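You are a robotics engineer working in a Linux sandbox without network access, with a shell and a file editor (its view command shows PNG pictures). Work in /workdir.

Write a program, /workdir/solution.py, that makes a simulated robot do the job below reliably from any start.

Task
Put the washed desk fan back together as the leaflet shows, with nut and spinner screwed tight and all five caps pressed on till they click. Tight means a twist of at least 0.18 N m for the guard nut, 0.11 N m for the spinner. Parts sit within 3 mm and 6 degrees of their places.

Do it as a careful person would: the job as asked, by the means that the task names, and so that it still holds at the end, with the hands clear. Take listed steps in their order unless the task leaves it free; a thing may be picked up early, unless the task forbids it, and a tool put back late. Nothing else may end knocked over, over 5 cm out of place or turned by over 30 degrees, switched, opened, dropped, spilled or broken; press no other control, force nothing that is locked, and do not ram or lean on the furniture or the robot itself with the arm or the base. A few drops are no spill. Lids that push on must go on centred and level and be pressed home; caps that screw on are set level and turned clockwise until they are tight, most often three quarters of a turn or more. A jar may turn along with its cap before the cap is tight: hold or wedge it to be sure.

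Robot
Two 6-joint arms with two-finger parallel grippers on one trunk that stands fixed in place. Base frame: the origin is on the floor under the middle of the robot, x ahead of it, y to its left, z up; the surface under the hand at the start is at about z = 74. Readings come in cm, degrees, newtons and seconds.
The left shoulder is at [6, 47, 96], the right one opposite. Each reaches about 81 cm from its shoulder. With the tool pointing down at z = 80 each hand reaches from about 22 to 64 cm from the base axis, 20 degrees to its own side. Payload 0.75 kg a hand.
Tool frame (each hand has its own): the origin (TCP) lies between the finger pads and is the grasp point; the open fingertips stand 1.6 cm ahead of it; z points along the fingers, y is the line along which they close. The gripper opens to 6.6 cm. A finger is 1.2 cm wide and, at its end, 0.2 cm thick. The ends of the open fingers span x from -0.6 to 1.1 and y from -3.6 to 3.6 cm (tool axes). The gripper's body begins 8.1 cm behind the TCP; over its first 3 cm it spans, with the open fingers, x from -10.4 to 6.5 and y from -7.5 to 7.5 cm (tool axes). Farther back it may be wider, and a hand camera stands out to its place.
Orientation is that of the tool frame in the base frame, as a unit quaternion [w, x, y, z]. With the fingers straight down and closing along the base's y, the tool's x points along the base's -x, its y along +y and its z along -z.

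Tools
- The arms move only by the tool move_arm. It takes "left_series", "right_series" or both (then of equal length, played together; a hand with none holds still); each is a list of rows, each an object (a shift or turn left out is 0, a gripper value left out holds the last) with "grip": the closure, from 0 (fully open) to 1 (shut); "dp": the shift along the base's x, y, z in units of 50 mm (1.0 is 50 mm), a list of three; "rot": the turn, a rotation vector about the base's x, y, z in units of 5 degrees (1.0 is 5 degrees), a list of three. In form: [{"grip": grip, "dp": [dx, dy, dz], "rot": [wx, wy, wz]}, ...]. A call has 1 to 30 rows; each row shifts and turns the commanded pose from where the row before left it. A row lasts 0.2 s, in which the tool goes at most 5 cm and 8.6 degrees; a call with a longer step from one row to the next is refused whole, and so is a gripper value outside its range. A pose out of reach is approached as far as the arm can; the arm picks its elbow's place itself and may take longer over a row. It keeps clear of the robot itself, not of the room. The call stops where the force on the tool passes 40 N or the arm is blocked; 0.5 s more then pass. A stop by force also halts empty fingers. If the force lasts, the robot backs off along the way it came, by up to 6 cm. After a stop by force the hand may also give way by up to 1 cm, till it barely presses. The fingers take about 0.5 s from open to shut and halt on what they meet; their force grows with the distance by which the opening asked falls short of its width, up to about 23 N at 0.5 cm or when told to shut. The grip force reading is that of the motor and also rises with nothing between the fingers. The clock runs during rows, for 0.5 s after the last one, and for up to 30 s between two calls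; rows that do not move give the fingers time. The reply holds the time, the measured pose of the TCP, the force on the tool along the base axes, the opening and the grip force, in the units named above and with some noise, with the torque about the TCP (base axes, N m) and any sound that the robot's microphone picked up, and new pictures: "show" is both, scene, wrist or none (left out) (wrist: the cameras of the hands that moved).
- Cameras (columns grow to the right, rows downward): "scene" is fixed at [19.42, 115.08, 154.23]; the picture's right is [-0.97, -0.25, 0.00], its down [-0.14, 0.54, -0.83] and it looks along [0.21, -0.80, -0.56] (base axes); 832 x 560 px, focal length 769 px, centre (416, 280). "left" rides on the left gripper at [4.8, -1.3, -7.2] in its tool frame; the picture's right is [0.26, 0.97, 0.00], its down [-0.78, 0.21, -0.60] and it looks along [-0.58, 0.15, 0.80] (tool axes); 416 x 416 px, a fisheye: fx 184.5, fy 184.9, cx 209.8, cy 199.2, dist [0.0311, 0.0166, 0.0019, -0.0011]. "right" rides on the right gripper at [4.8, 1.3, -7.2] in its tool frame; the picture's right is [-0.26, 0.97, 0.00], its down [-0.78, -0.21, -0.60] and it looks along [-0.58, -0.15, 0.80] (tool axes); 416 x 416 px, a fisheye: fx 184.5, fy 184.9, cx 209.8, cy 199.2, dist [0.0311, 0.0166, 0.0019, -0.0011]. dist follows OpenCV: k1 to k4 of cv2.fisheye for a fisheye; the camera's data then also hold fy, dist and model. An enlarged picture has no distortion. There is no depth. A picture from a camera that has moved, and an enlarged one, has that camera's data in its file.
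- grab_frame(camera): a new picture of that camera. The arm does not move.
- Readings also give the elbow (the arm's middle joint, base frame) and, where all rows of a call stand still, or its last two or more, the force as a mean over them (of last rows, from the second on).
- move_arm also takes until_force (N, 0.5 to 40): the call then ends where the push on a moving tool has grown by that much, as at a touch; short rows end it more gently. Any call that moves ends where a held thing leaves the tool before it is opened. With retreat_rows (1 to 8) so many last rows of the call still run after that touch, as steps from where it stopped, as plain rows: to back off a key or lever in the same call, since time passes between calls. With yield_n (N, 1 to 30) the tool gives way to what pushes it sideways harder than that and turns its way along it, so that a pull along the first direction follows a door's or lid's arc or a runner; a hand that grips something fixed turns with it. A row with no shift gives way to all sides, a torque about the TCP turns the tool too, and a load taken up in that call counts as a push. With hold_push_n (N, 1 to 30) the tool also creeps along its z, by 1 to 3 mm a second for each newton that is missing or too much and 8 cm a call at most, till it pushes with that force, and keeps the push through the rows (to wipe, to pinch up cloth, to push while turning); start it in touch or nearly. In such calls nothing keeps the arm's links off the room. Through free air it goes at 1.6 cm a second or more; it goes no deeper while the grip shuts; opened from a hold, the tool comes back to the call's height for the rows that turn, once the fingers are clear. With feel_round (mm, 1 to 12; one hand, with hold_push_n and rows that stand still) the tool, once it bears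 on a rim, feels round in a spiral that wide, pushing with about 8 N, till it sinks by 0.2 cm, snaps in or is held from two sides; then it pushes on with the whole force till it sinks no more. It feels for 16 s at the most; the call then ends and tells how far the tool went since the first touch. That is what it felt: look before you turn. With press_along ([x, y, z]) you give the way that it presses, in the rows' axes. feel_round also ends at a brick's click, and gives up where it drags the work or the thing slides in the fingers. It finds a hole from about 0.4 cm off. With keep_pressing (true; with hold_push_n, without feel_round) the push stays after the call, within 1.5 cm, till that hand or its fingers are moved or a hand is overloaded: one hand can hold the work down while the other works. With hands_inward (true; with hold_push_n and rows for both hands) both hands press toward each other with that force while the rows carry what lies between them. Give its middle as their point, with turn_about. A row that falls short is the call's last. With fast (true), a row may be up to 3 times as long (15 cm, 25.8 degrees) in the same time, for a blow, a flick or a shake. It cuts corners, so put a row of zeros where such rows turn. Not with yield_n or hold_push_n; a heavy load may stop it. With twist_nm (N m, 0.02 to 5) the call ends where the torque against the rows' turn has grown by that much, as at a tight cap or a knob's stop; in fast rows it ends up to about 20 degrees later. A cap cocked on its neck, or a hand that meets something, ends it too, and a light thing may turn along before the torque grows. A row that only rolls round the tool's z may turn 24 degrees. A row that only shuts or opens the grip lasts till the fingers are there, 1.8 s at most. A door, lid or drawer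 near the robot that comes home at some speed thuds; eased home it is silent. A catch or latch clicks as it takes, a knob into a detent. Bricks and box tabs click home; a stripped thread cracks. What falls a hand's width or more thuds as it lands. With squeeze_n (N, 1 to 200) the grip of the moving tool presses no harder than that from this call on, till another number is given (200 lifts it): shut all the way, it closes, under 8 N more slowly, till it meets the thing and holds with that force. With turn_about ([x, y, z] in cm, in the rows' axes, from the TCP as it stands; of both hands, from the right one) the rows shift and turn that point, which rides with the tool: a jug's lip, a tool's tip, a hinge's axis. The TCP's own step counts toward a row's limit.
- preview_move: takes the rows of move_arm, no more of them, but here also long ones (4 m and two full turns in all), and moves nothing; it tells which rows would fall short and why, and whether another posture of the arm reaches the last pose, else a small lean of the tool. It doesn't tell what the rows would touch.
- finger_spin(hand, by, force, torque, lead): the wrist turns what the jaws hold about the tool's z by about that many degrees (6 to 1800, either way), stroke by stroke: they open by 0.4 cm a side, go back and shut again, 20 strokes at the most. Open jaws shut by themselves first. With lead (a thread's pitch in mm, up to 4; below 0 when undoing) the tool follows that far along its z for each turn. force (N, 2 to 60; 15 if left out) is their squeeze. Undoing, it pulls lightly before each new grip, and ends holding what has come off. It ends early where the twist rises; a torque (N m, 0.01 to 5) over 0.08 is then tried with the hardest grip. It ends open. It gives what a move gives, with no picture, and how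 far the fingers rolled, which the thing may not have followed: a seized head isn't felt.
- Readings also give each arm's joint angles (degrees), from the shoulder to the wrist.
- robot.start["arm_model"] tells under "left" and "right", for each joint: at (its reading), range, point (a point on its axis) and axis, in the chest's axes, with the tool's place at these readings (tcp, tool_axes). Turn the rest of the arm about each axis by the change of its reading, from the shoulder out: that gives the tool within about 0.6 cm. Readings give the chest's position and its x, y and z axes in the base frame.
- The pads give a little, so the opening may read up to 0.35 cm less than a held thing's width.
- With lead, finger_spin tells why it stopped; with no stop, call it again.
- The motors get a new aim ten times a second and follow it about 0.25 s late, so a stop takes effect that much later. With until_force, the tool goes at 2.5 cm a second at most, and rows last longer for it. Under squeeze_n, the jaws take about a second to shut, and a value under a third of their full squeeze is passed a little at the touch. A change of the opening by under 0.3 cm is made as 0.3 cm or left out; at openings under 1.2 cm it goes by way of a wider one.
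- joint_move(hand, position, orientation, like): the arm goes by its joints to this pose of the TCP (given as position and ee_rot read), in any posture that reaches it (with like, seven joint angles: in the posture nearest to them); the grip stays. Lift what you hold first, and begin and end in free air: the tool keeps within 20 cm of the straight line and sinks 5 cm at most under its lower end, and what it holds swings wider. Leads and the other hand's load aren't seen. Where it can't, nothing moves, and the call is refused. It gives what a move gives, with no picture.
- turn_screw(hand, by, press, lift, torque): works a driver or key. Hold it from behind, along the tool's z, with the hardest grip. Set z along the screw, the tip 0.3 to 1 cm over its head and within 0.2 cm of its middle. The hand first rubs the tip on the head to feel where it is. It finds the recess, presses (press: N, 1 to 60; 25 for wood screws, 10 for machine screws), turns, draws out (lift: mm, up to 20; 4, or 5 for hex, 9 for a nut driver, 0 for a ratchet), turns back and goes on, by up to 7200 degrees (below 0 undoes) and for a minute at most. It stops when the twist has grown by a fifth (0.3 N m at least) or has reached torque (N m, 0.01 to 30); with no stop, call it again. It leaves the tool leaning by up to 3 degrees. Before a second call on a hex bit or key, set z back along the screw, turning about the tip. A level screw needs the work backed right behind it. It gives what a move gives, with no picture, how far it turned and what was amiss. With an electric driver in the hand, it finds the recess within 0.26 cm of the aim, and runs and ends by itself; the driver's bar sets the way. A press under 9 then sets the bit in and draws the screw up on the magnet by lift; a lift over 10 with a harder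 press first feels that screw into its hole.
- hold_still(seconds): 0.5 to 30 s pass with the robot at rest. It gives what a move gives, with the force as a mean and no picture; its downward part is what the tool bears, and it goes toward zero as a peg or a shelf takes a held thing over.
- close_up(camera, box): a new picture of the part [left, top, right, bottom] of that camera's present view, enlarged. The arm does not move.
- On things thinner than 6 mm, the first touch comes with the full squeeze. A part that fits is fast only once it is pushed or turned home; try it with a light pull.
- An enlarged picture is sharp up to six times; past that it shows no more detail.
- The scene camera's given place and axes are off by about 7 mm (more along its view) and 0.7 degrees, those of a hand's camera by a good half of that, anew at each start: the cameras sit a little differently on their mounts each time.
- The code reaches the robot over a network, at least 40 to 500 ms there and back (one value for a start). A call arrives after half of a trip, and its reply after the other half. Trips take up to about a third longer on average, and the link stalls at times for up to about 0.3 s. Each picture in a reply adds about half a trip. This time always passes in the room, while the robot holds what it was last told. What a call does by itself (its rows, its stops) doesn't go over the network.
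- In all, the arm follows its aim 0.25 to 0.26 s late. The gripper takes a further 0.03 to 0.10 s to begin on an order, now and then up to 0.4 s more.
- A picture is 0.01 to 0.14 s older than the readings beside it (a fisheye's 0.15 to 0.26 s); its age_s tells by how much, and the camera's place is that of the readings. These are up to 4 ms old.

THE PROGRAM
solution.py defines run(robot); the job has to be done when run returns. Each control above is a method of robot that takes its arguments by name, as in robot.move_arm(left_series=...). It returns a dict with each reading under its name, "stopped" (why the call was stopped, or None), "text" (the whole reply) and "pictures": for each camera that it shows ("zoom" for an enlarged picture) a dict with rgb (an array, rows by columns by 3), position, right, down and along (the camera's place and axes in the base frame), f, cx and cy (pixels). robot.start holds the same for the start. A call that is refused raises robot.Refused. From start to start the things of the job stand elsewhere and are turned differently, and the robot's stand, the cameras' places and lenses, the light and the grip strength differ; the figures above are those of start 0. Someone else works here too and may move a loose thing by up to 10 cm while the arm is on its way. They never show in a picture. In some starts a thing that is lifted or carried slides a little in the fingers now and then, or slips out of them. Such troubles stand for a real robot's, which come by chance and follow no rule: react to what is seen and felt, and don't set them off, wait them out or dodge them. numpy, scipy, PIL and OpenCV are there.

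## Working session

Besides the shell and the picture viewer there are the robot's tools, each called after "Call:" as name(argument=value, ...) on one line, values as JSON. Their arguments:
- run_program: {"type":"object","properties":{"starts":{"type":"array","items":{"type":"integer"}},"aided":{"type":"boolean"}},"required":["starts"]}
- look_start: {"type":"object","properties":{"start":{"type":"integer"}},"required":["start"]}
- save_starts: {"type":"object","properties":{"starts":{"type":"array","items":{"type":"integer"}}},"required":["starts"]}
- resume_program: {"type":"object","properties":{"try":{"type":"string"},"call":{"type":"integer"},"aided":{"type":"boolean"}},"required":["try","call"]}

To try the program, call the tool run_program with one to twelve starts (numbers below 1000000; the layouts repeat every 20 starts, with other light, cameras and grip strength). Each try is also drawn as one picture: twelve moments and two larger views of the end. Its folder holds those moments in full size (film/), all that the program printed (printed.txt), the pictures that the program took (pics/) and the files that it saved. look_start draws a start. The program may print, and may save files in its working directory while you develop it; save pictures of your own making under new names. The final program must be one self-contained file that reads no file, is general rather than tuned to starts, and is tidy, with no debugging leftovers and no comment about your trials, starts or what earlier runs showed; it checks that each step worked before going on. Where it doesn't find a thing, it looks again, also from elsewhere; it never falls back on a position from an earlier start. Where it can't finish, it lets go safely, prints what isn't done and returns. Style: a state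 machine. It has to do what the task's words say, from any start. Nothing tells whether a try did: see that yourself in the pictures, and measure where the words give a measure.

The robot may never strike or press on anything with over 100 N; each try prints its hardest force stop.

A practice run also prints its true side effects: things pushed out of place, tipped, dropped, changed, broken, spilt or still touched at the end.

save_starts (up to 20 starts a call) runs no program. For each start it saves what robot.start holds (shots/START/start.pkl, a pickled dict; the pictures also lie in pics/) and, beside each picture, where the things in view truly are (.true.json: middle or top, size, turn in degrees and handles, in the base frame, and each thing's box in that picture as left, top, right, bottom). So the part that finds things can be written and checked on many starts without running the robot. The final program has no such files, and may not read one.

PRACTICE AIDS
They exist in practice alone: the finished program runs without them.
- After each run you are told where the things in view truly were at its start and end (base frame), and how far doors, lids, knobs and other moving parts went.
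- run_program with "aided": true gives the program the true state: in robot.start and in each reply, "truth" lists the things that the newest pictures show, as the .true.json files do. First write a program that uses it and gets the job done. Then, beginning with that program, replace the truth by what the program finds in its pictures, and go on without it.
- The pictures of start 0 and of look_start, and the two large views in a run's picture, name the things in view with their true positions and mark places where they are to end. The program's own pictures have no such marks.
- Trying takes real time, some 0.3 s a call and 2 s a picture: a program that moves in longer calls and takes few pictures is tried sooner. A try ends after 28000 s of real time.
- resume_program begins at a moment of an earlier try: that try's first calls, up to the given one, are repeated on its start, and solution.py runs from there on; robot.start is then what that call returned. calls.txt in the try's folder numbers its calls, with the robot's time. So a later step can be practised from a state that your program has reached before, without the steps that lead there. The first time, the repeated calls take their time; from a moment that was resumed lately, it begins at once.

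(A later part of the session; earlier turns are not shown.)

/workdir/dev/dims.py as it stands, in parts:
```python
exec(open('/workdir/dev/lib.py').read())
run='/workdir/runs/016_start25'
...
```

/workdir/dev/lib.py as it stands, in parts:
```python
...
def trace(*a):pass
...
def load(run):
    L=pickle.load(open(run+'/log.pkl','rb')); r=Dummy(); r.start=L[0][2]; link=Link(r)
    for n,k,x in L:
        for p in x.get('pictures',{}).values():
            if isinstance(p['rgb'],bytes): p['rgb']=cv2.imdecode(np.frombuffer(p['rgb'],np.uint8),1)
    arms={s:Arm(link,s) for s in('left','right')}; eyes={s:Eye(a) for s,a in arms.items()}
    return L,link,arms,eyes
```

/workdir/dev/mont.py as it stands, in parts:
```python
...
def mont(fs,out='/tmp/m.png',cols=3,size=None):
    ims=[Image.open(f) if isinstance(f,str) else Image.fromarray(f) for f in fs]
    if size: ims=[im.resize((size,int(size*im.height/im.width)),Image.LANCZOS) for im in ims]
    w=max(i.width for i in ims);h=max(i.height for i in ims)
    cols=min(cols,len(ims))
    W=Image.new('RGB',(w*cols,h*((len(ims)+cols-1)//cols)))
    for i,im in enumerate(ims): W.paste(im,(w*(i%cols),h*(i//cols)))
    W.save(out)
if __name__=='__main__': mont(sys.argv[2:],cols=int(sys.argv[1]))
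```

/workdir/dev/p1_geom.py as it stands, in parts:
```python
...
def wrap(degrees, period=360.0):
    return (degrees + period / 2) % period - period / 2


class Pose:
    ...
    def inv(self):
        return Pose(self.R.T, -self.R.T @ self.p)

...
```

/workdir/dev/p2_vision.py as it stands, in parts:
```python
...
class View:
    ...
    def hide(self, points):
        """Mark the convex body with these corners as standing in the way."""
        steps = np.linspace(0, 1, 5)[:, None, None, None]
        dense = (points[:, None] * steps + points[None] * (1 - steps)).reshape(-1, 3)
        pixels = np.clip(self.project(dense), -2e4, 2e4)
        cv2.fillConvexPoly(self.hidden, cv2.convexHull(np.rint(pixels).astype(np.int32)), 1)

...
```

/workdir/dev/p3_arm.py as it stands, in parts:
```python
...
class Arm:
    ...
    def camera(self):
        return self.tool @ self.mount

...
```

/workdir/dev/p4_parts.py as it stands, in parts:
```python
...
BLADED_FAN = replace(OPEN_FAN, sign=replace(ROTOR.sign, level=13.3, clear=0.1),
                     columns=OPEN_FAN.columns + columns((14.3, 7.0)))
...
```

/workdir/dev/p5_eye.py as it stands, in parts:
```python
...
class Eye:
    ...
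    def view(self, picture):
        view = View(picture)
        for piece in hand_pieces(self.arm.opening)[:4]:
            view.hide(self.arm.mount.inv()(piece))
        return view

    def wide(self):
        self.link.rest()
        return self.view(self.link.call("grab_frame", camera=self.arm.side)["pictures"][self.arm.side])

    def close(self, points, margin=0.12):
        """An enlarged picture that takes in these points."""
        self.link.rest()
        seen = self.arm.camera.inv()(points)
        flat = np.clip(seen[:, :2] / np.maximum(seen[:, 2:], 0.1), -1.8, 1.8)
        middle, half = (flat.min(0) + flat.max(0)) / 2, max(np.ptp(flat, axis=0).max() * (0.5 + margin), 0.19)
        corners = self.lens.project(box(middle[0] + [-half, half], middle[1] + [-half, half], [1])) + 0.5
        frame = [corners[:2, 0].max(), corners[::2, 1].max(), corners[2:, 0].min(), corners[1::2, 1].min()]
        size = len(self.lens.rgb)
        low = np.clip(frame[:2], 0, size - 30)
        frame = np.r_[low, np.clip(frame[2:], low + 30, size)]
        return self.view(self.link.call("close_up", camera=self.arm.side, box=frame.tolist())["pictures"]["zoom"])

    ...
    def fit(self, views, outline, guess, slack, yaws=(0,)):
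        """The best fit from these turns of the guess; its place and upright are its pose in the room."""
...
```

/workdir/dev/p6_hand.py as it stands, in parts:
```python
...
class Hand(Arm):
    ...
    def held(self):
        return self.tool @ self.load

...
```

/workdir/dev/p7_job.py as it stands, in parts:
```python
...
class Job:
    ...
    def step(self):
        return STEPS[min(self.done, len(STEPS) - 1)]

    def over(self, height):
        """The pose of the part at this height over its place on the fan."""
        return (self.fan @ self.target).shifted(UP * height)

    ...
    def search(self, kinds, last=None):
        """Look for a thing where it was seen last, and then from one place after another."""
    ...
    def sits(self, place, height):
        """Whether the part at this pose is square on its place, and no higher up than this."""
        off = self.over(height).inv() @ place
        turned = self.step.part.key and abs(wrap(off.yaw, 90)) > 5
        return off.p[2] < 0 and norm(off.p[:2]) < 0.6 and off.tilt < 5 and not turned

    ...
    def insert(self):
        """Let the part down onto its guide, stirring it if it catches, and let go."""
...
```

```bash
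cd /workdir; cat dev/brief.py dev/tr.py dev/ed.py; ls runs/023_start42 | grep -v state_ | head -20; ls runs | tail -30
```

```text
#!/usr/bin/env python3
"""brief.py run [a b]: printed.txt with strokes folded onto one line"""
import sys,re
a,b=(int(sys.argv[2]),int(sys.argv[3])) if len(sys.argv)>2 else (0,1e9)
out=[];state=''
import os
for l in open(sys.argv[1]+('/notes.txt' if os.path.exists(sys.argv[1]+'/notes.txt') else '/printed.txt')):
    l=re.sub(r'\s+',' ',l.strip()).replace('[ ','[').replace(' ]',']').replace(', ',' '); m=re.match(r'\[(\d+)\] (.*)',l)
    if not m: out.append((out[-1][0] if out else 0,l)); continue
    n,t=int(m[1]),m[2]
    if t.startswith('==='):
        if state=='screw'==t.split()[2]: continue
        state=t.split()[2]
    t=t.replace(' 82.0]',']').replace(' [74.0 90.0]','').replace('truth fan motor','FAN').replace('truth','T')
    if state=='screw':
        if t.startswith(('fit','regrasp')): continue
        if t.startswith('grip'): t='g '+' '.join(t.split()[-2:])
        elif out and out[-1][1].startswith('g '): out[-1]=(out[-1][0],out[-1][1]+' | '+t); continue
    if out and out[-1][0]==n and t.startswith('fit') and out[-1][1].split()[:2]==t.split()[:2]: out[-1]=(n,t+' *'); continue
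    if out and out[-1][0]==n and t.startswith(('T ','FAN')): out[-1]=(n,out[-1][1]+' | '+t); continue
    out.append((n,t))
for n,t in out:
    if a<=n<=b: print(n,t)
#!/usr/bin/env python3
"""tr.py run first last [cols] -> montage of traced fits (last fit per call+name)"""
import sys,pickle,cv2,numpy as np
sys.path.insert(0,'/workdir/dev'); from mont import mont
T=pickle.load(open(sys.argv[1]+'/trace.pkl','rb')); sel=sys.argv[2]
if '-' in sel: a,b=map(int,sel.split('-')); ok=lambda t:a<=t[0]<=b
elif sel[0].isdigit(): ok=lambda t:t[0] in map(int,sel.split(','))
else: ok=lambda t:t[1] in sel.split(',')
d={(t[0],t[1]):t for t in T if ok(t)}
ims=[cv2.imdecode(np.frombuffer(t[3],np.uint8),1)[...,::-1].copy() for t in d.values()][:20]
cols=3 if len(ims)<=6 else 4 if len(ims)<=12 else 5
mont(ims,cols=cols,size=1560//cols)
def sub(f,a,b):
    f='/workdir/dev/'+f; s=open(f).read(); assert s.count(a)==1,(f,a,s.count(a)); open(f,'w').write(s.replace(a,b))
def between(f,a,b,new):
    f='/workdir/dev/'+f; s=open(f).read(); i=s.index(a); j=s.index(b,i) if b else len(s); open(f,'w').write(s[:i]+new+s[j:])
calls.txt
film
film.png
log.pkl
notes.txt
pics
place.png
printed.txt
solution.py
trace.pkl
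010_start31
010_start36
010_start37
011_start25
012_start25
013_start25
014_start25
015_start25
016_start25
017_start25
018_start25
019_start25
020_start25
021_start25
022_start27
022_start34
022_start39
022_start42
023_start20
023_start21
023_start23
023_start26
023_start27
023_start33
023_start34
023_start39
023_start42
023_start51
023_start56
023_start57
```

View /workdir/start0/pics/000_scene.png

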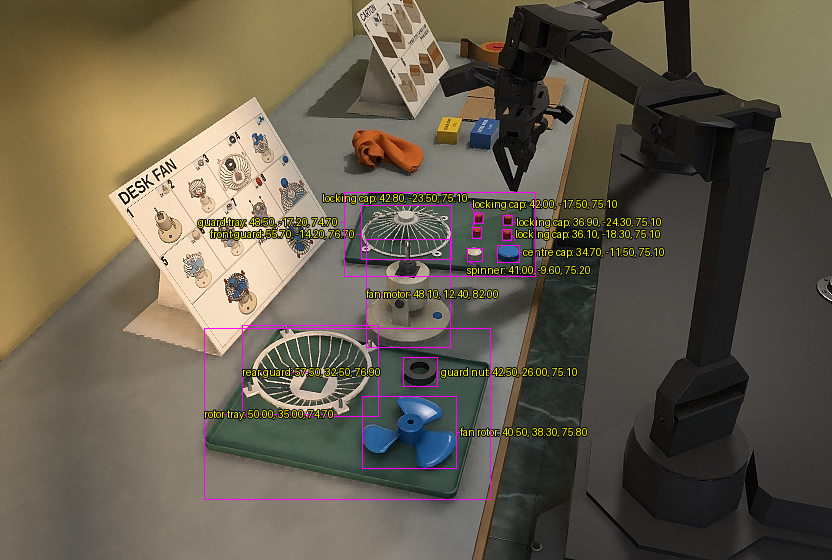

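```bash
cd /workdir && grep -n "=== state" runs/023_start42/notes.txt | awk '{print $1,$4,$5,$7}' | tr '\n' ';' | cut -c1-2500; echo; python3 dev/brief.py runs/023_start42 190 330 | cut -c1-330 | head -60
```

```text
1:[0] survey 0 0.0;57:[74] bring_fan 0 169.5;68:[96] find 0 232.6;72:[103] take 0 247.9;81:[117] carry 0 277.0;90:[128] insert 0 294.7;106:[148] check 0 325.2;111:[151] proceed 0 326.5;112:[151] find 1 326.5;115:[162] take 1 345.3;124:[172] carry 1 367.0;131:[180] insert 1 378.6;144:[192] screw 1 400.4;216:[265] screw 1 549.4;281:[327] screw 1 667.8;340:[383] screw 1 777.0;368:[410] check 1 825.5;373:[411] align 1 825.5;379:[417] proceed 1 834.0;380:[417] find 2 834.0;383:[423] take 2 849.9;392:[435] carry 2 875.6;399:[443] insert 2 892.6;416:[461] check 2 922.0;421:[463] proceed 2 923.3;422:[463] find 3 923.3;425:[470] take 3 938.1;432:[480] carry 3 958.4;439:[487] insert 3 967.3;452:[501] screw 3 991.0;521:[569] screw 3 1122.9;580:[627] screw 3 1232.0;641:[689] check 3 1347.1;650:[696] proceed 3 1356.9;651:[696] find 4 1356.9;655:[701] take 4 1367.1;661:[712] carry 4 1388.6;672:[722] insert 4 1400.7;695:[745] check 4 1439.9;700:[748] proceed 4 1441.2;701:[748] find 5 1441.2;704:[754] take 5 1450.4;713:[767] carry 5 1478.3;720:[776] insert 5 1496.0;733:[791] press 5 1522.5;752:[806] check 5 1547.8;757:[808] proceed 5 1549.1;758:[808] find 6 1549.1;761:[815] take 6 1559.5;768:[825] carry 6 1579.1;773:[833] insert 6 1592.5;785:[844] press 6 1611.0;808:[859] check 6 1635.6;814:[861] proceed 6 1636.9;815:[861] find 7 1636.9;818:[868] take 7 1647.8;827:[880] carry 7 1671.6;834:[888] insert 7 1683.2;849:[900] press 7 1704.0;873:[911] check 7 1721.3;880:[913] proceed 7 1722.6;881:[913] find 8 1722.6;884:[920] take 8 1732.0;890:[930] carry 8 1755.1;895:[938] insert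 8 1769.3;913:[951] press 8 1790.9;950:[967] check 8 1817.5;958:[969] proceed 8 1818.8;959:[969] find 9 1818.8;962:[976] take 9 1828.5;968:[985] carry 9 1847.3;975:[992] insert 9 1856.1;985:[1003] press 9 1875.0;1001:[1014] check 9 1892.9;1006:[1016] proceed 9 1894.2;1007:[1016] finish 10 1894.2;

190 fit nut 0.75 167 [40.85 -3.6 85.09] d [-0.02 0.02 0.01] tilt 0.36 yaw -55.37 | FAN [41.2 -3.6] -42.0 0 | T guard nut [41.2 -3.6 85.8] -73.0 0 [85.1 86.4]
192 === state screw 1 t 400.4
199 FAN [41.2 -3.6] -42.0 0
199 screw right 55.59 22.0 45 2.64
205 settle [0.21 -0.09 0.11 -0.12] 0.21
206 settle [0.09 0.02 0.15 -0.38] 0.5
207 settle [-0.08 -0.02 0.1 -0.32] 0.67
208 g 4.96 32.9 | twist 0 -0.03 0.0 0 | twist 1 -0.15 0.0 0 | stroke 0 11.14 [0.03 0.07 -0.05] | FAN [41.3 -3.6] -43.0 0 | T guard nut [41.3 -3.6 85.7] -162.0 0 [85.1 86.4]
215 g 4.96 33.6 | twist 0 -0.07 0.0 0 | twist 1 -0.01 0.0 0 | stroke 1 11.11 [-0.04 0.01 -0.01] | FAN [41.2 -3.6] -42.0 0 | T guard nut [41.2 -3.6 85.7] 109.0 0 [85.0 86.4] | settle [-0.03 0.19 0.16 0.14] 0.24 | settle [-0.11 -0.01 0.01 0.53] 0.73 | settle [-0.01 0.01 0.04 0.92] 0.71
225 g 4.96 32.7 | twist 0 0.11 -0.02 0 | twist 1 0.19 -0.0 0.01 | stroke 2 11.09 [-0.04 0.09 -0.04] | FAN [41.2 -3.6] -43.0 0 | T guard nut [41.2 -3.6 85.7] 20.0 0 [85.0 86.4]
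232 g 4.93 32.8 | twist 0 0.1 0.0 0 | twist 1 0.09 -0.0 0 | stroke 3 11.04 [-0.17 0.06 -0.04] | FAN [41.1 -3.6] -43.0 0 | T guard nut [41.1 -3.6 85.6] -70.0 0 [85.0 86.3]
239 g 4.93 33.1 | twist 0 0.06 0.0 0 | twist 1 0.05 0.0 0 | stroke 4 10.99 [-0.05 0.07 -0.05] | FAN [41.1 -3.5] -43.0 0 | T guard nut [41.1 -3.5 85.6] -160.0 0 [84.9 86.3]
246 g 4.93 33.0 | twist 0 0.01 0.0 0 | twist 1 -0.07 0.0 0 | stroke 5 10.99 [-0.06 0. -0.07] | FAN [41.1 -3.6] -42.0 0 | T guard nut [41.1 -3.6 85.6] 110.0 0 [84.9 86.3] | settle [-0.06 0.21 0.15 0.3] 0.2 | settle [-0.01 -0. 0.04 0.79] 0.58
255 g 4.96 33.1 | twist 0 0.06 0.0 0 | twist 1 0.07 0.0 0 | stroke 6 10.95 [-0.08 0.13 -0.05] | FAN [41.0 -3.5] -43.0 0 | T guard nut [41.0 -3.5 85.6] 20.0 0 [84.9 86.2]
262 g 4.93 32.9 | twist 0 0.04 0.01 0 | twist 1 0.05 0.0 0 | stroke 7 10.93 [-0.03 0.04 -0.04] | FAN [41.0 -3.5] -43.0 0 | T guard nut [41.0 -3.5 85.5] -70.0 0 [84.8 86.2]
269 g 4.93 32.5 | twist 0 0.05 0.02 0 | twist 1 -0.03 0.0 0 | stroke 8 10.9 [0.01 0.1 -0.07] | FAN [41.1 -3.5] -43.0 0 | T guard nut [41.1 -3.5 85.5] -161.0 0 [84.8 86.2]
276 g 4.96 33.2 | twist 0 -0.1 0.04 0 | twist 1 -0.04 0.0 0 | stroke 9 10.87 [-0.01 0.03 -0.04] | FAN [41.1 -3.5] -43.0 0 | T guard nut [41.1 -3.5 85.5] 109.0 0 [84.8 86.1]
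283 g 4.96 33.0 | twist 0 0.14 0.02 0 | twist 1 0.08 0.0 0 | stroke 10 10.84 [-0.02 0.06 -0.05] | FAN [41.1 -3.5] -43.0 0 | T guard nut [41.1 -3.5 85.4] 20.0 0 [84.7 86.1]
290 g 4.93 32.9 | twist 0 0.04 0.04 0 | twist 1 -0.01 0.0 0 | stroke 11 10.79 [-0.21 -0.12 -0.04] | FAN [40.9 -3.6] -41.0 0 | T guard nut [40.9 -3.6 85.4] -71.0 0 [84.7 86.1] | settle [-0.04 -0.06 0.08 -0.05] 0.18
298 g 4.93 32.5 | twist 0 0.03 0.04 0 | twist 1 -0.04 0.0 0 | stroke 12 10.78 [-0.04 0.12 -0.05] | FAN [40.8 -3.6] -43.0 0 | T guard nut [40.8 -3.5 85.4] -160.0 0 [84.7 86.0]
305 g 4.93 32.8 | twist 0 0.04 0.04 0 | twist 1 0.01 -0.0 0 | stroke 13 10.75 [-0.11 0.28 -0.07] | FAN [40.7 -3.3] -44.0 0 | T guard nut [40.7 -3.3 85.3] 110.0 0 [84.7 86.0] | settle [0.01 0.13 0.13 -0.13] 0.06 | settle [-0.04 0.04 0. 0.16] 0.44
314 g 4.93 33.0 | twist 0 0.07 0.04 0 | twist 1 -0.06 0.0 0 | stroke 14 10.69 [-0.14 -0.02 -0.06] | FAN [40.6 -3.4] -44.0 0 | T guard nut [40.6 -3.4 85.3] 21.0 0 [84.6 86.0] | settle [0.04 0.14 0.12 0.28] 0.13 | settle [-0.02 -0. 0.19 0.41] 0.43 | settle [0.07 0.01 0.1 0.55] 0.36
324 g 4.93 32.9 | twist 0 0.02 0.04 0 | twist 1 0.06 -0.0 0 | stroke 15 10.68 [-0.03 0.05 -0.04] | FAN [40.6 -3.4] -44.0 0 | T guard nut [40.6 -3.4 85.3] -69.0 0 [84.6 86.0]
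```

```bash
cd /workdir && cat > dev/drift.py <<'E'
import sys,re
for run in sys.argv[1:]:
    print('==',run); state='';rows=[];tw=[]
    for l in open(run+'/notes.txt'):
        t=re.sub(r'\s+',' ',l.strip())
        if '=== state' in t:
            s=t.split()[3:5]
            if s!=state and rows: print('  ',state,len(rows),' '.join(rows)); rows=[]
            state=s
        if state and state[0]=='screw':
            if '] screw' in t: print('  ',t)
            if '] stroke' in t: want=1
            m=re.search(r'fan motor \[([\d.-]+), ([\d.-]+), [\d.]+\] ([\d.-]+)',t)
            if m and globals().get('want'): 
                want=0
                x,y,a=map(float,m.groups())
                if not rows: x0,y0,a0=x,y,a; rows.append(f'({x},{y},{a})')
                else: rows.append(f'{round((x-x0)*10)},{round((y-y0)*10)}'+(f'/{a-a0:.0f}' if abs(a-a0)>4 else ''))
E
python3 dev/drift.py runs/023_start{42,51,33,26,21,23,34,27}
```

```text
== runs/023_start42
   [199] screw right 55.59 22.0 45 2.64
   ['screw', '1'] 27 (41.3,-3.6,-43.0) -1,0 -1,0 -2,0 -2,1 -2,0 -3,1 -3,1 -2,1 -2,1 -2,1 -4,0 -5,0 -6,3 -7,2 -7,2 -7,2 -7,2 -9,2 -11,1 -12,1 -12,1 -13,0 -13,0 -17,2/-51 -25,10/222 -27,10/179
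   [501] screw right 54.86 26.0 45 2.67
   ['screw', '3'] 24 (38.7,-2.5,136.0) 0,0 -1,0 -1,0 -1,0 -1,-1 -2,-1 -2,0 -5,-1 -4,-1 -4,-1 -6,-1/5 -6,-1/5 -8,-1/6 -8,-1/6 -7,-2/5 -9,-2/7 -9,-3/6 -9,-3/6 -8,-4/5 -8,-4/5 -11,-5/7 -10,-6/7 -13,-7
== runs/023_start51
   [195] screw right 55.69 26.0 45 2.57
   ['screw', '1'] 25 (41.5,-3.9,-125.0) 0,0 0,-2 0,-2 0,-3 0,-3 -2,-3 -2,-3 -4,-5 -4,-5 -3,-5 -4,-5 -3,-5 -3,-5 -3,-5 -3,-6 -4,-6 -4,-6 -5,-6 -5,-7 -5,-8 -5,-8 -6,-8 -6,-8 -13,-5/298
   [461] screw right 54.43 22.0 55 3.3
   ['screw', '1'] 1 (39.5,-4.2,129.0)
   [578] screw right 54.08 26.0 55 3.04
   ['screw', '3'] 20 (39.5,-4.3,60.0) 0,0 0,0 0,0 0,0 0,0 0,0 -1,0 -1,0 -5,0 -4,0 -4,0 -4,0 -4,-1 -4,-1 -5,-4 -4,-4 -5,-4 -4,-4 -9,-3/-35
== runs/023_start33
   [184] screw right 56.61 26.0 45 2.19
   ['screw', '1'] 26 (41.9,-3.2,-38.0) -1,1 0,1 -1,1 0,1 0,1 -2,-2 -2,-2 -2,-2 -2,-2 -2,-2 -2,-2 -2,-2 -2,-2 -2,-2 -5,-2 -4,-3 -5,-3 -6,-3 -6,-3 -6,-3 -8,-5 -9,-5 -9,-5 -14,-2/-77 -22,4/197
   [503] screw right 55.38 26.0 45 2.45
   ['screw', '3'] 25 (39.4,-2.9,149.0) 0,0 0,0 0,0 0,0 0,0 0,0 0,0 0,0 0,-2 0,-2 0,-2 0,-2 -1,-2 -1,-2 -1,-2 -1,-3 -1,-5 -2,-5 -2,-5 -1,-6 -1,-7 -2,-7 -2,-9/-5 -5,-7/-48
== runs/023_start26
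   [186] screw right 51.76 6.0 85 5.1
   ['screw', '1'] 13 (34.5,-3.8,-123.0) 0,0 0,0 0,0 0,0 0,0 0,0 0,0 0,0 1,0 1,0 1,1 -2,3/-28
   [410] screw right 51.62 18.0 65 4.39
   ['screw', '3'] 18 (34.0,-3.6,149.0) 1,-3 0,-3 1,-4 1,-4 1,-4 1,-4 1,-4 1,-4 1,-4 1,-5 1,-6 1,-6 1,-7 1,-8/-5 1,-9/-5 -3,-9/-18 -6,-6/-119
== runs/023_start21
   [222] screw left 54.59 22.0 55 3.2
   ['screw', '1'] 21 (36.6,2.1,-120.0) 0,0 0,0 0,0 0,0 0,0 0,0 0,0 -1,0 -1,0 -1,0 -1,-1 -1,-1 -1,-1 -1,-1 -1,-1 -1,-1 -1,0 -1,0 0,0 0,1/-34
   [531] screw left 54.23 26.0 55 2.98
   ['screw', '3'] 22 (36.8,2.7,156.0) 0,0 0,0 0,0 0,0 0,0 0,0 0,0 -1,0 -1,0 -1,0 -1,0 -1,0 -1,0 -1,0 -1,0 -1,0 -1,0 -1,0 -3,2 -4,3/-6 -2,5/-17
== runs/023_start23
   [209] screw left 54.81 22.0 55 3.07
   ['screw', '1'] 20 (36.3,1.5,-121.0) 0,0 0,1 0,1 0,1 0,1 0,1 0,1 0,1 0,3 0,3 0,3 0,3 0,3 0,3 0,3 0,3 0,3 0,3 2,5/-16
   [511] screw left 54.39 26.0 55 2.9
   ['screw', '3'] 21 (36.7,2.3,159.0) 0,1 0,1 0,1 0,1 0,1 0,1 0,1 0,1 0,1 1,3 1,3 0,3 0,3 0,3 0,3 0,3 0,3 0,3 0,3 -1,4
== runs/023_start34
   [181] screw left 49.32 6.0 85 6.79
   ['screw', '1'] 13 (35.7,7.6,-117.0) 0,0 -1,1 -3,2 -3,2 -3,2 -3,2 -4,2 -4,2 -6,1/-6 -6,1/-6 -7,1/-6 -3,4/-19
   [426] screw left 48.71 6.0 85 6.69
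   ['screw', '3'] 13 (35.0,8.0,159.0) 0,0 0,0 0,0 0,0 0,0 0,0 -1,0 0,0 -1,1 -1,3 -2,3 2,5/-19
== runs/023_start27
   [186] screw left 48.39 6.0 85 6.79
   ['screw', '1'] 13 (36.5,9.1,-116.0) 0,0 0,0 0,0 0,-1 0,-1 0,-1 0,-1 0,-1 0,-1 0,-1 0,-1 2,2/-26
   [395] screw left 48.32 6.0 85 6.79
   ['screw', '3'] 14 (37.0,9.5,161.0) 0,0 0,0 0,0 0,0 0,0 0,0 0,0 0,0 0,0 0,0 0,0 -2,1/-18 -3,2/-101
```

```bash
cd /workdir && cat dev/mont.py; cat > dev/across.py <<'E'
#!/usr/bin/env python3
"""across.py state done name nth runs... -> montage of the nth traced picture of that outline in that state, one per run"""
import sys,pickle,cv2,re,numpy as np
sys.path.insert(0,'/workdir/dev'); from mont import mont
def spans(run):
    S=[(int(m[1]),m[2],int(m[3])) for l in open(run+'/notes.txt') if (m:=re.match(r'\[(\d+)\] === state (\w+) (\d+)',l))]
    return [(a[0],b[0],a[1],a[2]) for a,b in zip(S,S[1:]+[(10**6,)])]
if __name__=='__main__':
    state,done,name,nth=sys.argv[1:5]; ims=[]
    for run in sys.argv[5:]:
        sp=[s for s in spans(run) if s[2:]==(state,int(done))]
        if not sp: continue
        T=pickle.load(open(run+'/trace.pkl','rb'))
        d=list({t[0]:t for t in T if sp[0][0]<t[0]<=sp[0][1] and t[1]==name}.values())
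        if not d: continue
        im=cv2.imdecode(np.frombuffer(d[min(int(nth),len(d)-1)][3],np.uint8),1)[...,::-1].copy()
        cv2.putText(im,run.split('start')[-1],(3,55),0,1,(255,0,0),2); ims.append(im)
    cols=3 if len(ims)<=6 else 4
    mont(ims,cols=cols,size=1560//cols)
E
python3 dev/across.py carry 0 motor -1 runs/023_start*
```

```text
import sys
from PIL import Image
def mont(fs,out='/tmp/m.png',cols=3,size=None):
    ims=[Image.open(f) if isinstance(f,str) else Image.fromarray(f) for f in fs]
    if size: ims=[im.resize((size,int(size*im.height/im.width)),Image.LANCZOS) for im in ims]
    w=max(i.width for i in ims);h=max(i.height for i in ims)
    cols=min(cols,len(ims))
    W=Image.new('RGB',(w*cols,h*((len(ims)+cols-1)//cols)))
    for i,im in enumerate(ims): W.paste(im,(w*(i%cols),h*(i//cols)))
    W.save(out)
if __name__=='__main__': mont(sys.argv[2:],cols=int(sys.argv[1]))
```

View /tmp/m.png

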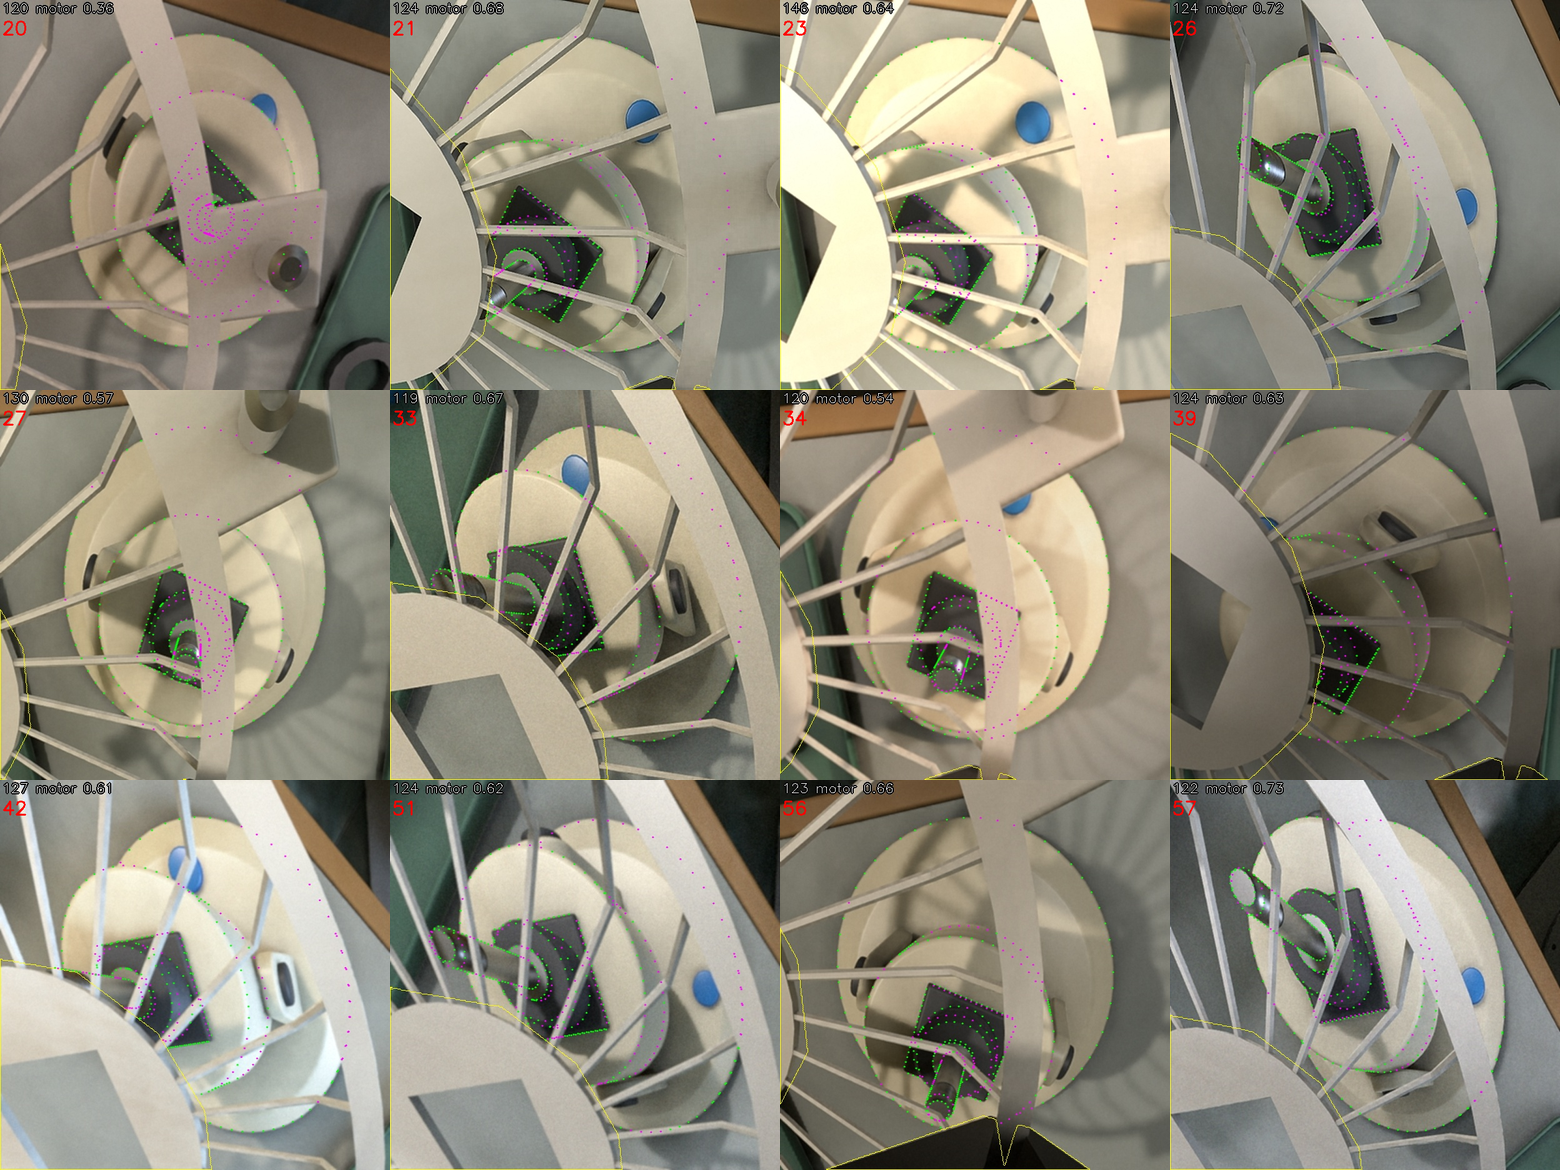

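```bash
cd /workdir && cat > dev/st.py <<'E'
#!/usr/bin/env python3
"""st.py state done regex runs... -> the matching notes of that state, one line per visit"""
import sys,re
state,done,rx=sys.argv[1:4]
for run in sys.argv[4:]:
    cur=None;out=[];last=None
    for l in open(run+'/notes.txt'):
        t=re.sub(r'\s+',' ',l.strip()).replace('[ ','[').replace(' ]',']').replace(', ',' ')
        m=re.match(r'\[(\d+)\] === state (\w+) (\d+)',t)
        if m:
            new=m[2] in state.split(',') and (done=='*' or m[3] in done.split(','))
            if out and not (new and cur): print(run.split('start')[-1],' | '.join(out)); out=[]
            if new and not out: out=[f'@{m[1]}']
            cur=new; continue
        if cur and re.search(rx,t):
            n=t.split()[0]; t=t.split(' ',1)[1]
            t=re.sub(r'fit (\w+) ([\d.]+) \d+ \[.*?\] d (\[.*?\]) tilt ([\d.]+) yaw \S+',r'\1 \2 \3 t\4',t)
            t=re.sub(r'truth (\w+) ?\w* (\[.*?\]) (\S+) (\S+) (\[\S+).*',r'T\1\2 \3 t\4 \5]',t)
            if last==(n,t.split()[0]) and out: out.pop()
            last=(n,t.split()[0]); out.append(t)
    if out: print(run.split('start')[-1],' | '.join(out))
E
python3 dev/st.py insert,check 0 'lower|truth rear|check|Trouble' runs/023_start* | cut -c1-700
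```

```text
21 @125 | Trear[36.6 2.0 87.1] -120.0 t0 [84.6] | lower 0.0 [0.13 0.02 0.06 0.24] [-4.6 6.2 0.5] | Trear[36.7 2.0 86.8] -120.0 t2 [83.9] | lower 0.12 [-0.01 0.06 -0.04 0.24] [-3.3 3.8 -0.8] | lower 0.0 [-0.01 0.04 -0.02 0.13] [2.5 -1.2 1.5] | Trear[36.7 2.1 86.7] -120.0 t3 [83.6] | lower 0.22 [0.1 0.12 -0.13 0.35] [3.6 -2.5 1.3] | lower 0.0 [0.13 0.11 -0.1 0.62] [4.5 -5.4 0.2] | Trear[36.7 2.2 86.8] -120.0 t6 [83.4] | Trouble the rear guard does not go on | Trear[36.7 2.2 86.8] -120.0 t6 [83.4]
21 @164 | Trear[36.5 2.1 87.0] -120.0 t0 [84.5] | lower 0.0 [0. 0.03 0.04 0.26] [-5.3 7.4 -0.4] | Trear[36.6 2.1 86.5] -120.0 t0 [83.9] | check rear guard [0.02 -0. 0.02] 0.06 | Trear[36.6 2.1 86.5] -120.0 t0 [84.0]
23 @147 | Trear[36.4 1.5 87.1] -121.0 t0 [84.5] | lower 0.0 [0.04 0.02 -0.12 0.07] [-3.1 4.2 -1.2] | Trear[36.4 1.5 86.5] -121.0 t1 [83.9] | check rear guard [0.01 -0.04 -0.04] 0.15 | Trear[36.3 1.5 86.5] -121.0 t0 [84.0]
26 @125 | Trear[34.5 -3.8 87.1] -34.0 t0 [84.6] | lower 0.0 [-0.01 0.07 0.02 -0.15] [-5.1 6.8 -2.6] | Trear[34.5 -3.7 86.5] -34.0 t0 [83.9] | check rear guard [-0.01 0.05 0.03] 0.14 | Trear[34.5 -3.7 86.5] -34.0 t0 [84.0]
27 @131 | Trear[36.4 9.0 87.1] -116.0 t0 [84.6] | lower 0.0 [-0.09 -0.02 -0.02 0.] [-5.5 3.5 0.4] | Trear[36.4 9.1 86.5] -116.0 t0 [83.9] | check rear guard [-0.13 -0.01 0.03] 0.04 | Trear[36.4 9.1 86.5] -116.0 t0 [84.0]
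33 @120 | Trear[41.9 -3.2 87.1] -128.0 t1 [84.4] | lower 0.0 [-0.06 0.01 -0.12 -0.06] [-3.4 3.8 -1.4] | Trear[41.8 -3.2 86.5] -128.0 t0 [84.0] | check rear guard [-0.06 0.01 0.01] 0.08 | Trear[41.8 -3.2 86.5] -128.0 t0 [84.0]
34 @121 | Trear[35.7 7.6 87.1] -117.0 t0 [84.6] | lower 0.0 [-0.13 -0. 0.01 -0.17] [1.3 -1.2 0.2] | Trear[35.7 7.6 86.5] -117.0 t1 [83.9] | check rear guard [-0.12 -0. -0.02] 0.21 | Trear[35.6 7.6 86.5] -117.0 t0 [84.0]
39 @125 | Trear[32.7 -3.7 87.1] -125.0 t0 [84.5] | lower 0.0 [-0.02 0.06 -0.05 0.01] [-5.1 7.8 -2.0] | Trear[32.7 -3.7 86.5] -124.0 t0 [83.9] | check rear guard [-0.03 0.04 0.05] 0.21 | Trear[32.6 -3.7 86.5] -124.0 t0 [84.0]
42 @128 | Trear[41.2 -3.6 87.1] -132.0 t0 [84.5] | lower 0.0 [0.08 0.04 0.18 -0.15] [-4.9 6.6 -1.0] | Trear[41.3 -3.6 86.8] -132.0 t1 [84.0] | lower 0.12 [-0.07 0.11 -0.07 -0.28] [1.2 -1.7 -1.2] | lower 0.0 [-0.04 0.04 -0.02 -0.24] [0.0 -0.7 -2.8] | Trear[41.2 -3.5 86.5] -132.0 t1 [83.8] | check rear guard [0.01 0. 0.03] 0.15 | Trear[41.2 -3.6 86.5] -132.0 t0 [84.0]
51 @125 | Trear[41.6 -3.8 86.9] -125.0 t1 [84.3] | lower 0.0 [-0.15 0.2 -0.27 0.13] [-3.2 5.4 0.7] | Trear[41.5 -3.8 86.6] -125.0 t2 [83.7] | check rear guard [-0.03 0.05 0.02] 0.33 | Trear[41.5 -3.8 86.5] -125.0 t0 [84.0]
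56 @124 | Trear[41.1 8.8 87.0] 148.0 t0 [84.4] | lower 0.0 [-0.03 0.05 -0.09 -0.07] [-5.3 4.2 -2.0] | Trear[41.1 8.8 86.5] 148.0 t1 [83.8] | check rear guard [-0.05 -0.01 0.06] 0.09 | Trear[41.0 8.8 86.5] 148.0 t0 [84.0]
57 @123 | Trear[31.1 -8.6 87.2] -122.0 t1 [84.5] | lower 0.0 [-0.01 -0.04 0.05 0.23] [3.1 -6.0 2.0] | Trear[31.1 -8.6 86.7] -122.0 t1 [84.1] | lower 0.12 [-0.06 0.12 -0.27 0.13] [2.9 -5.6 -1.7] | lower 0.0 [-0.03 0.08 -0.2 -0.] [0.4 -2.2 -2.7] | Trear[31.0 -8.6 86.6] -122.0 t1 [83.8] | check rear guard [0.01 -0.02 -0.02] 0.31 | Trear[31.0 -8.6 86.5] -122.0 t0 [84.0]
```

```bash
cd /workdir && grep -h "Trouble" runs/023_start*/printed.txt | sort | uniq -c | sort -rn; python3 dev/st.py inspect '*' 'fit' runs/023_start* runs/022_start* | sed -E 's/\[[^]]*\]//g' | cut -c1-200
```

```text
     14 Trouble: the locking cap is out of the right hand's reach.
     10 Trouble: the place of the locking cap is not to be seen.
      7 Trouble: the locking cap does not go on.
      7 Trouble: the fan is not where it was.
      4 Trouble: the locking cap does not click.
      2 Trouble: the left arm stopped in row 10 (left hand): the held thing left the tool; the commanded pose is now the measured one.
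      1 Trouble: the right arm stopped in row 8 (right hand): the held thing left the tool; the commanded pose is now the measured one.
      1 Trouble: the right arm stopped in row 6 (right hand): the held thing left the tool; the commanded pose is now the measured one.
      1 Trouble: the right arm stopped in row 10 (right hand): the held thing left the tool; the commanded pose is now the measured one.
      1 Trouble: the rear guard does not go on.
      1 Trouble: the place of the rotor is not to be seen.
      1 Trouble: the locking cap is not where it was.
      1 Trouble: the guard nut is not to be found.
      1 Trouble: the guard nut is not on the fan.
20 @140 | motor 0.76  t0.13
20 @190 | motor 0.77  t0.05
20 @240 | motor 0.76  t0.15
23 @112 | motor 0.8  t0.19 | rear_guard 0.25  t2.31
23 @417 | outline 0.87  t0.16 | rotor 0.21  t7.39
27 @526 | outline 0.83  t0.29 | front_guard 0.48  t0.38
27 @600 | outline 0.75  t0.31 | locking_cap 0.29  t13.63
27 @724 | outline 0.7  t0.29
27 @738 | outline 0.71  t0.27
27 @752 | outline 0.71  t0.29
27 @766 | outline 0.7  t0.32
27 @780 | outline 0.7  t0.29
27 @794 | outline 0.7  t0.32
34 @653 | outline 0.75  t0.34
34 @738 | outline 0.74  t0.26 | locking_cap 0.18  t10.54
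34 @806 | outline 0.73  t0.35 | locking_cap 0.95  t0.16
34 @834 | outline 0.73  t0.35 | locking_cap 0.96  t0.2
39 @619 | outline 0.78  t0.04
39 @675 | outline 0.78  t0.03
39 @732 | outline 0.79  t0.01
51 @392 | outline 0.86  t0.09 | nut 0.57  t0.17
51 @455 | outline 0.66  t0.05 | nut 0.71  t0.72
51 @755 | outline 0.86  t0.13 | front_guard 0.52  t0.17
56 @564 | outline 0.83  t0.11 | front_guard 0.51  t0.14
56 @745 | outline 0.69  t0.09
56 @759 | outline 0.68  t0.12
56 @773 | outline 0.68  t0.09
56 @787 | outline 0.67  t0.08
56 @801 | outline 0.69  t0.1
56 @815 | outline 0.68  t0.09
57 @636 | outline 0.84  t0.24
57 @706 | outline 0.82  t0.18
57 @792 | outline 0.82  t0.24Traceback (most recent call last):
  File "/workdir/dev/st.py", line 7, in <module>
    for l in open(run+'/notes.txt'):
             ~~~~^^^^^^^^^^^^^^^^^^
FileNotFoundError: [Errno 2] No such file or directory: 'runs/022_start27/notes.txt'
```

```bash
cd /workdir && cat >> dev/lib.py <<'E'
def state(run,call,name):
    class U(pickle.Unpickler):
        def persistent_load(s,k): return None if k=='ROBOT' else globals()[k]
        def find_class(s,m,n): return globals()[n] if n in globals() and not m.startswith(('numpy','collections','functools','builtins')) else super().find_class(m,n)
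    return U(open(f'{run}/state_{call}_{name}.pkl','rb')).load()[0]
from across import spans
E
cat > /tmp/t1.py <<'E'
exec(open('/workdir/dev/lib.py').read())
for run in sorted(glob.glob('/workdir/runs/023_*')):
    L=load(run)[0]; out=[]
    for a,b,s,d in spans(run):
        if s=='insert' and d in (1,3,5,9):
            job=state(run,a,s); h=job.hand
            if L[a][0]!='close_up': continue
            v=h.eye.view(L[a][2]['pictures']['zoom']); v.hide(h.camera.inv()(h.held(h.part.hull)))
            sl=np.array([.3,.3,.4,3,3,0]); g=job.over(job.height)
            f=h.eye.fit([v],h.part.outline,g,sl); r=h.eye.fit([v],h.part.outline,g,sl*3); r=h.eye.fit([v],h.part.outline,r.place,sl)
            out.append(f'{h.part.name} {f.share:.2f}/{f.count} {r.share:.2f}/{r.count} sits {job.sits(f.place,job.step.rest+.2)},{job.sits(r.place,job.step.rest+.2)}')
    print(run[-2:],' | '.join(out))
E
python3 /tmp/t1.py 2>&1 | tail -20
```

```text
20 
21 guard nut 0.38/89 0.38/85 sits False,False | spinner 0.28/41 0.30/68 sits False,False | locking cap 0.23/120 0.30/115 sits True,False | centre cap 0.22/140 0.31/141 sits True,False
23 guard nut 0.31/103 0.28/95 sits False,False | spinner 0.49/116 0.43/92 sits False,False | locking cap 0.25/111 0.21/121 sits True,False | centre cap 0.25/126 0.26/55 sits True,False
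26 guard nut 0.27/107 0.31/90 sits False,False | spinner 0.35/65 0.76/104 sits False,False | locking cap 0.07/68 0.15/130 sits False,False | centre cap 0.09/105 0.16/89 sits True,False
27 guard nut 0.19/92 0.26/105 sits False,False | spinner 0.46/74 0.41/79 sits False,False | locking cap 0.11/113 0.17/104 sits True,False
33 guard nut 0.26/160 0.30/178 sits True,False | spinner 0.75/112 0.40/90 sits False,False | locking cap 0.12/137 0.18/130 sits False,False | centre cap 0.18/120 0.30/123 sits False,False
34 guard nut 0.28/50 0.35/52 sits False,False | spinner 0.35/42 0.36/37 sits False,False | locking cap 0.13/68 0.30/114 sits False,False | locking cap 0.29/132 0.27/112 sits False,False | locking cap 0.19/150 0.23/137 sits True,False
39 guard nut 0.20/113 0.30/94 sits False,False | spinner 0.23/49 0.28/46 sits False,False
42 guard nut 0.21/148 0.27/177 sits False,False | spinner 0.28/65 0.43/34 sits False,False | locking cap 0.37/138 0.29/149 sits False,False | centre cap 0.27/133 0.25/126 sits True,False
51 guard nut 0.25/177 0.24/186 sits False,False | spinner 0.32/41 0.54/20 sits False,False | locking cap 0.17/150 0.28/143 sits False,True | centre cap 0.10/47 0.32/114 sits False,False
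56 guard nut 0.30/85 0.38/58 sits True,False | spinner 0.37/81 0.45/81 sits True,False | locking cap 0.25/121 0.25/121 sits False,False
57 guard nut 0.26/131 0.28/152 sits False,False | spinner 0.31/36 0.73/100 sits False,False | locking cap 0.17/114 0.21/103 sits False,False | locking cap 0.15/145 0.22/149 sits False,False | locking cap 0.16/117 0.23/102 sits True,False | locking cap 0.17/111 0.15/115 sits False,False | locking cap 0.17/75 0.16/63 sits False,False | locking cap 0.18/115 0.21/96 sits True,False
```

```bash
cd /workdir && cat > /tmp/t2.py <<'E'
exec(open('/workdir/dev/lib.py').read())
for run in sorted(glob.glob('/workdir/runs/023_*')):
    L=load(run)[0]
    for a,b,s,d in spans(run):
        if s=='proceed' and d==3:
            job=state(run,a,s); h=job.hand
            i=max(i for i in range(a+1) if L[i][0]=='grab_frame')
            vs=[h.eye.view(L[i][2]['pictures'][h.side]),h.eye.view(L[a][2]['pictures']['zoom'])]
            ty=[t['yaw'] for t in L[i][2]['truth'] if t['name']=='rear guard'][0]
            t0=time.process_time()
            f=h.eye.fit(vs,BLADED_FAN.outline,job.fan,[0.2, 0.2, 0.4, 2, 2, 2])
            ys=np.arange(-45,45,3.)
            F=[h.eye.fit(vs,BLADED_FAN.outline,f.place,[.03,.03,.03,.1,.1,1.],[y]) for y in ys]
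            k=np.argmax([x.share for x in F])
            other=max(x.share for x in F if abs(wrap(x.place.yaw-F[k].place.yaw,90))>2)
            print(run[-2:],'was',round(wrap(job.fan.yaw-ty,90),1),'now',round(wrap(F[k].place.yaw-ty,90),1),round(F[k].share,2),'next',round(other,2),'n good',sum(x.share>F[k].share-.03 for x in F),'cpu',round(time.process_time()-t0,1))
E
python3 /tmp/t2.py 2>&1 | tail -20
```

```text
21 was 1.0 now 1.0 0.89 next 0.7 n good 1 cpu 10.1
23 was 0.2 now 0.2 0.86 next 0.66 n good 3 cpu 9.1
26 was -0.6 now -0.6 0.85 next 0.63 n good 3 cpu 10.1
27 was -0.9 now -0.9 0.86 next 0.61 n good 3 cpu 11.4
33 was -0.5 now -0.5 0.84 next 0.67 n good 2 cpu 9.9
34 was 5.9 now 0.1 0.8 next 0.64 n good 2 cpu 9.6
39 was 7.0 now 0.2 0.86 next 0.68 n good 2 cpu 9.6
42 was 0.1 now 0.1 0.87 next 0.73 n good 1 cpu 11.0
51 was 0.2 now 0.2 0.86 next 0.65 n good 3 cpu 8.7
56 was 6.2 now -0.4 0.84 next 0.69 n good 2 cpu 8.6
57 was -8.1 now -1.0 0.87 next 0.68 n good 2 cpu 8.6
```

```bash
cd /workdir && tail -qn1 runs/023_*/printed.txt | tr '\n' ';'; cat > /tmp/t1.py <<'E'
exec(open('/workdir/dev/lib.py').read())
for run in sorted(glob.glob('/workdir/runs/023_*')):
    L=load(run)[0]; out=[]
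    for a,b,s,d in spans(run):
        if (s,d) in (('insert',3),('proceed',2)):
            job=state(run,a,s); h=job.hand
            if L[a][0]!='close_up': continue
            v=h.eye.view(L[a][2]['pictures']['zoom'])
            if h.part: v.hide(h.camera.inv()(h.held(h.part.hull)))
            sl=np.array([.3,.3,.4,3,3,0]); g=job.over(15.65)
            f=h.eye.fit([v],spinner_outline,g,sl); r=h.eye.fit([v],spinner_outline,g,sl*3); r=h.eye.fit([v],spinner_outline,r.place,sl)
            for x in (f,r):
                if x.share>.42: out.append(f'{x.share:.2f}/{x.count} {x.place.p-g.p} t{x.place.tilt:.0f}')
    print(run[-2:],' | '.join(out))
E
python3 /tmp/t1.py 2>&1 | tail -20; for n in nut spinner; do grep -h "fit $n" runs/023*/notes.txt | awk '{print $4}' | sort -n | awk '{a[NR]=$1} END{print a[1],a[int(NR*.02)],a[int(NR*.1)],a[int(NR*.5)],a[NR]}'; done
```

```text
wall 818 cpu 96;wall 2644 cpu 136;wall 2426 cpu 141;wall 2285 cpu 133;wall 2181 cpu 171;wall 2600 cpu 127;wall 2323 cpu 152;wall 2151 cpu 137;wall 2673 cpu 121;wall 2723 cpu 143;wall 2088 cpu 160;wall 2329 cpu 133;20 
21 0.76/128 [-0.96  1.06  0.02] t0 | 0.76/128 [-0.96  1.06  0.02] t0
23 0.49/116 [-0.74 -1.   -0.28] t3 | 0.43/92 [-0.4   1.08 -0.65] t12
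26 0.51/130 [-0.9   1.05 -0.19] t7 | 0.76/104 [-0.96 -0.83  0.38] t1
27 0.76/127 [-0.89  0.64  0.14] t0 | 0.44/123 [-0.31  0.17 -0.85] t15 | 0.46/74 [0.21 0.3  0.28] t6
33 0.49/55 [ 0.69 -0.    0.44] t1 | 0.48/68 [ 1.56 -0.54 -0.36] t9 | 0.75/112 [-1.06 -0.97  0.06] t0
34 0.79/128 [-0.88  0.89  0.11] t0 | 0.59/130 [-0.94  0.93  0.11] t10
39 0.75/130 [-1.    1.32 -0.12] t0
42 0.43/98 [-0.93  1.4   1.11] t11 | 0.43/34 [ 1.18  0.77 -0.38] t5
51 0.60/65 [ 0.99  0.11 -0.03] t3 | 0.57/66 [1.03 0.06 0.11] t10 | 0.54/20 [0.16 0.78 1.37] t11
56 0.44/128 [-0.81  0.53 -0.38] t4 | 0.70/128 [-1.05  0.72  0.  ] t0 | 0.45/81 [ 1.38  1.53 -0.9 ] t2
57 0.73/100 [-0.96 -0.81  0.54] t2
0.14 0.57 0.62 0.68 0.94
0.16 0.22 0.42 0.96 1.0
```

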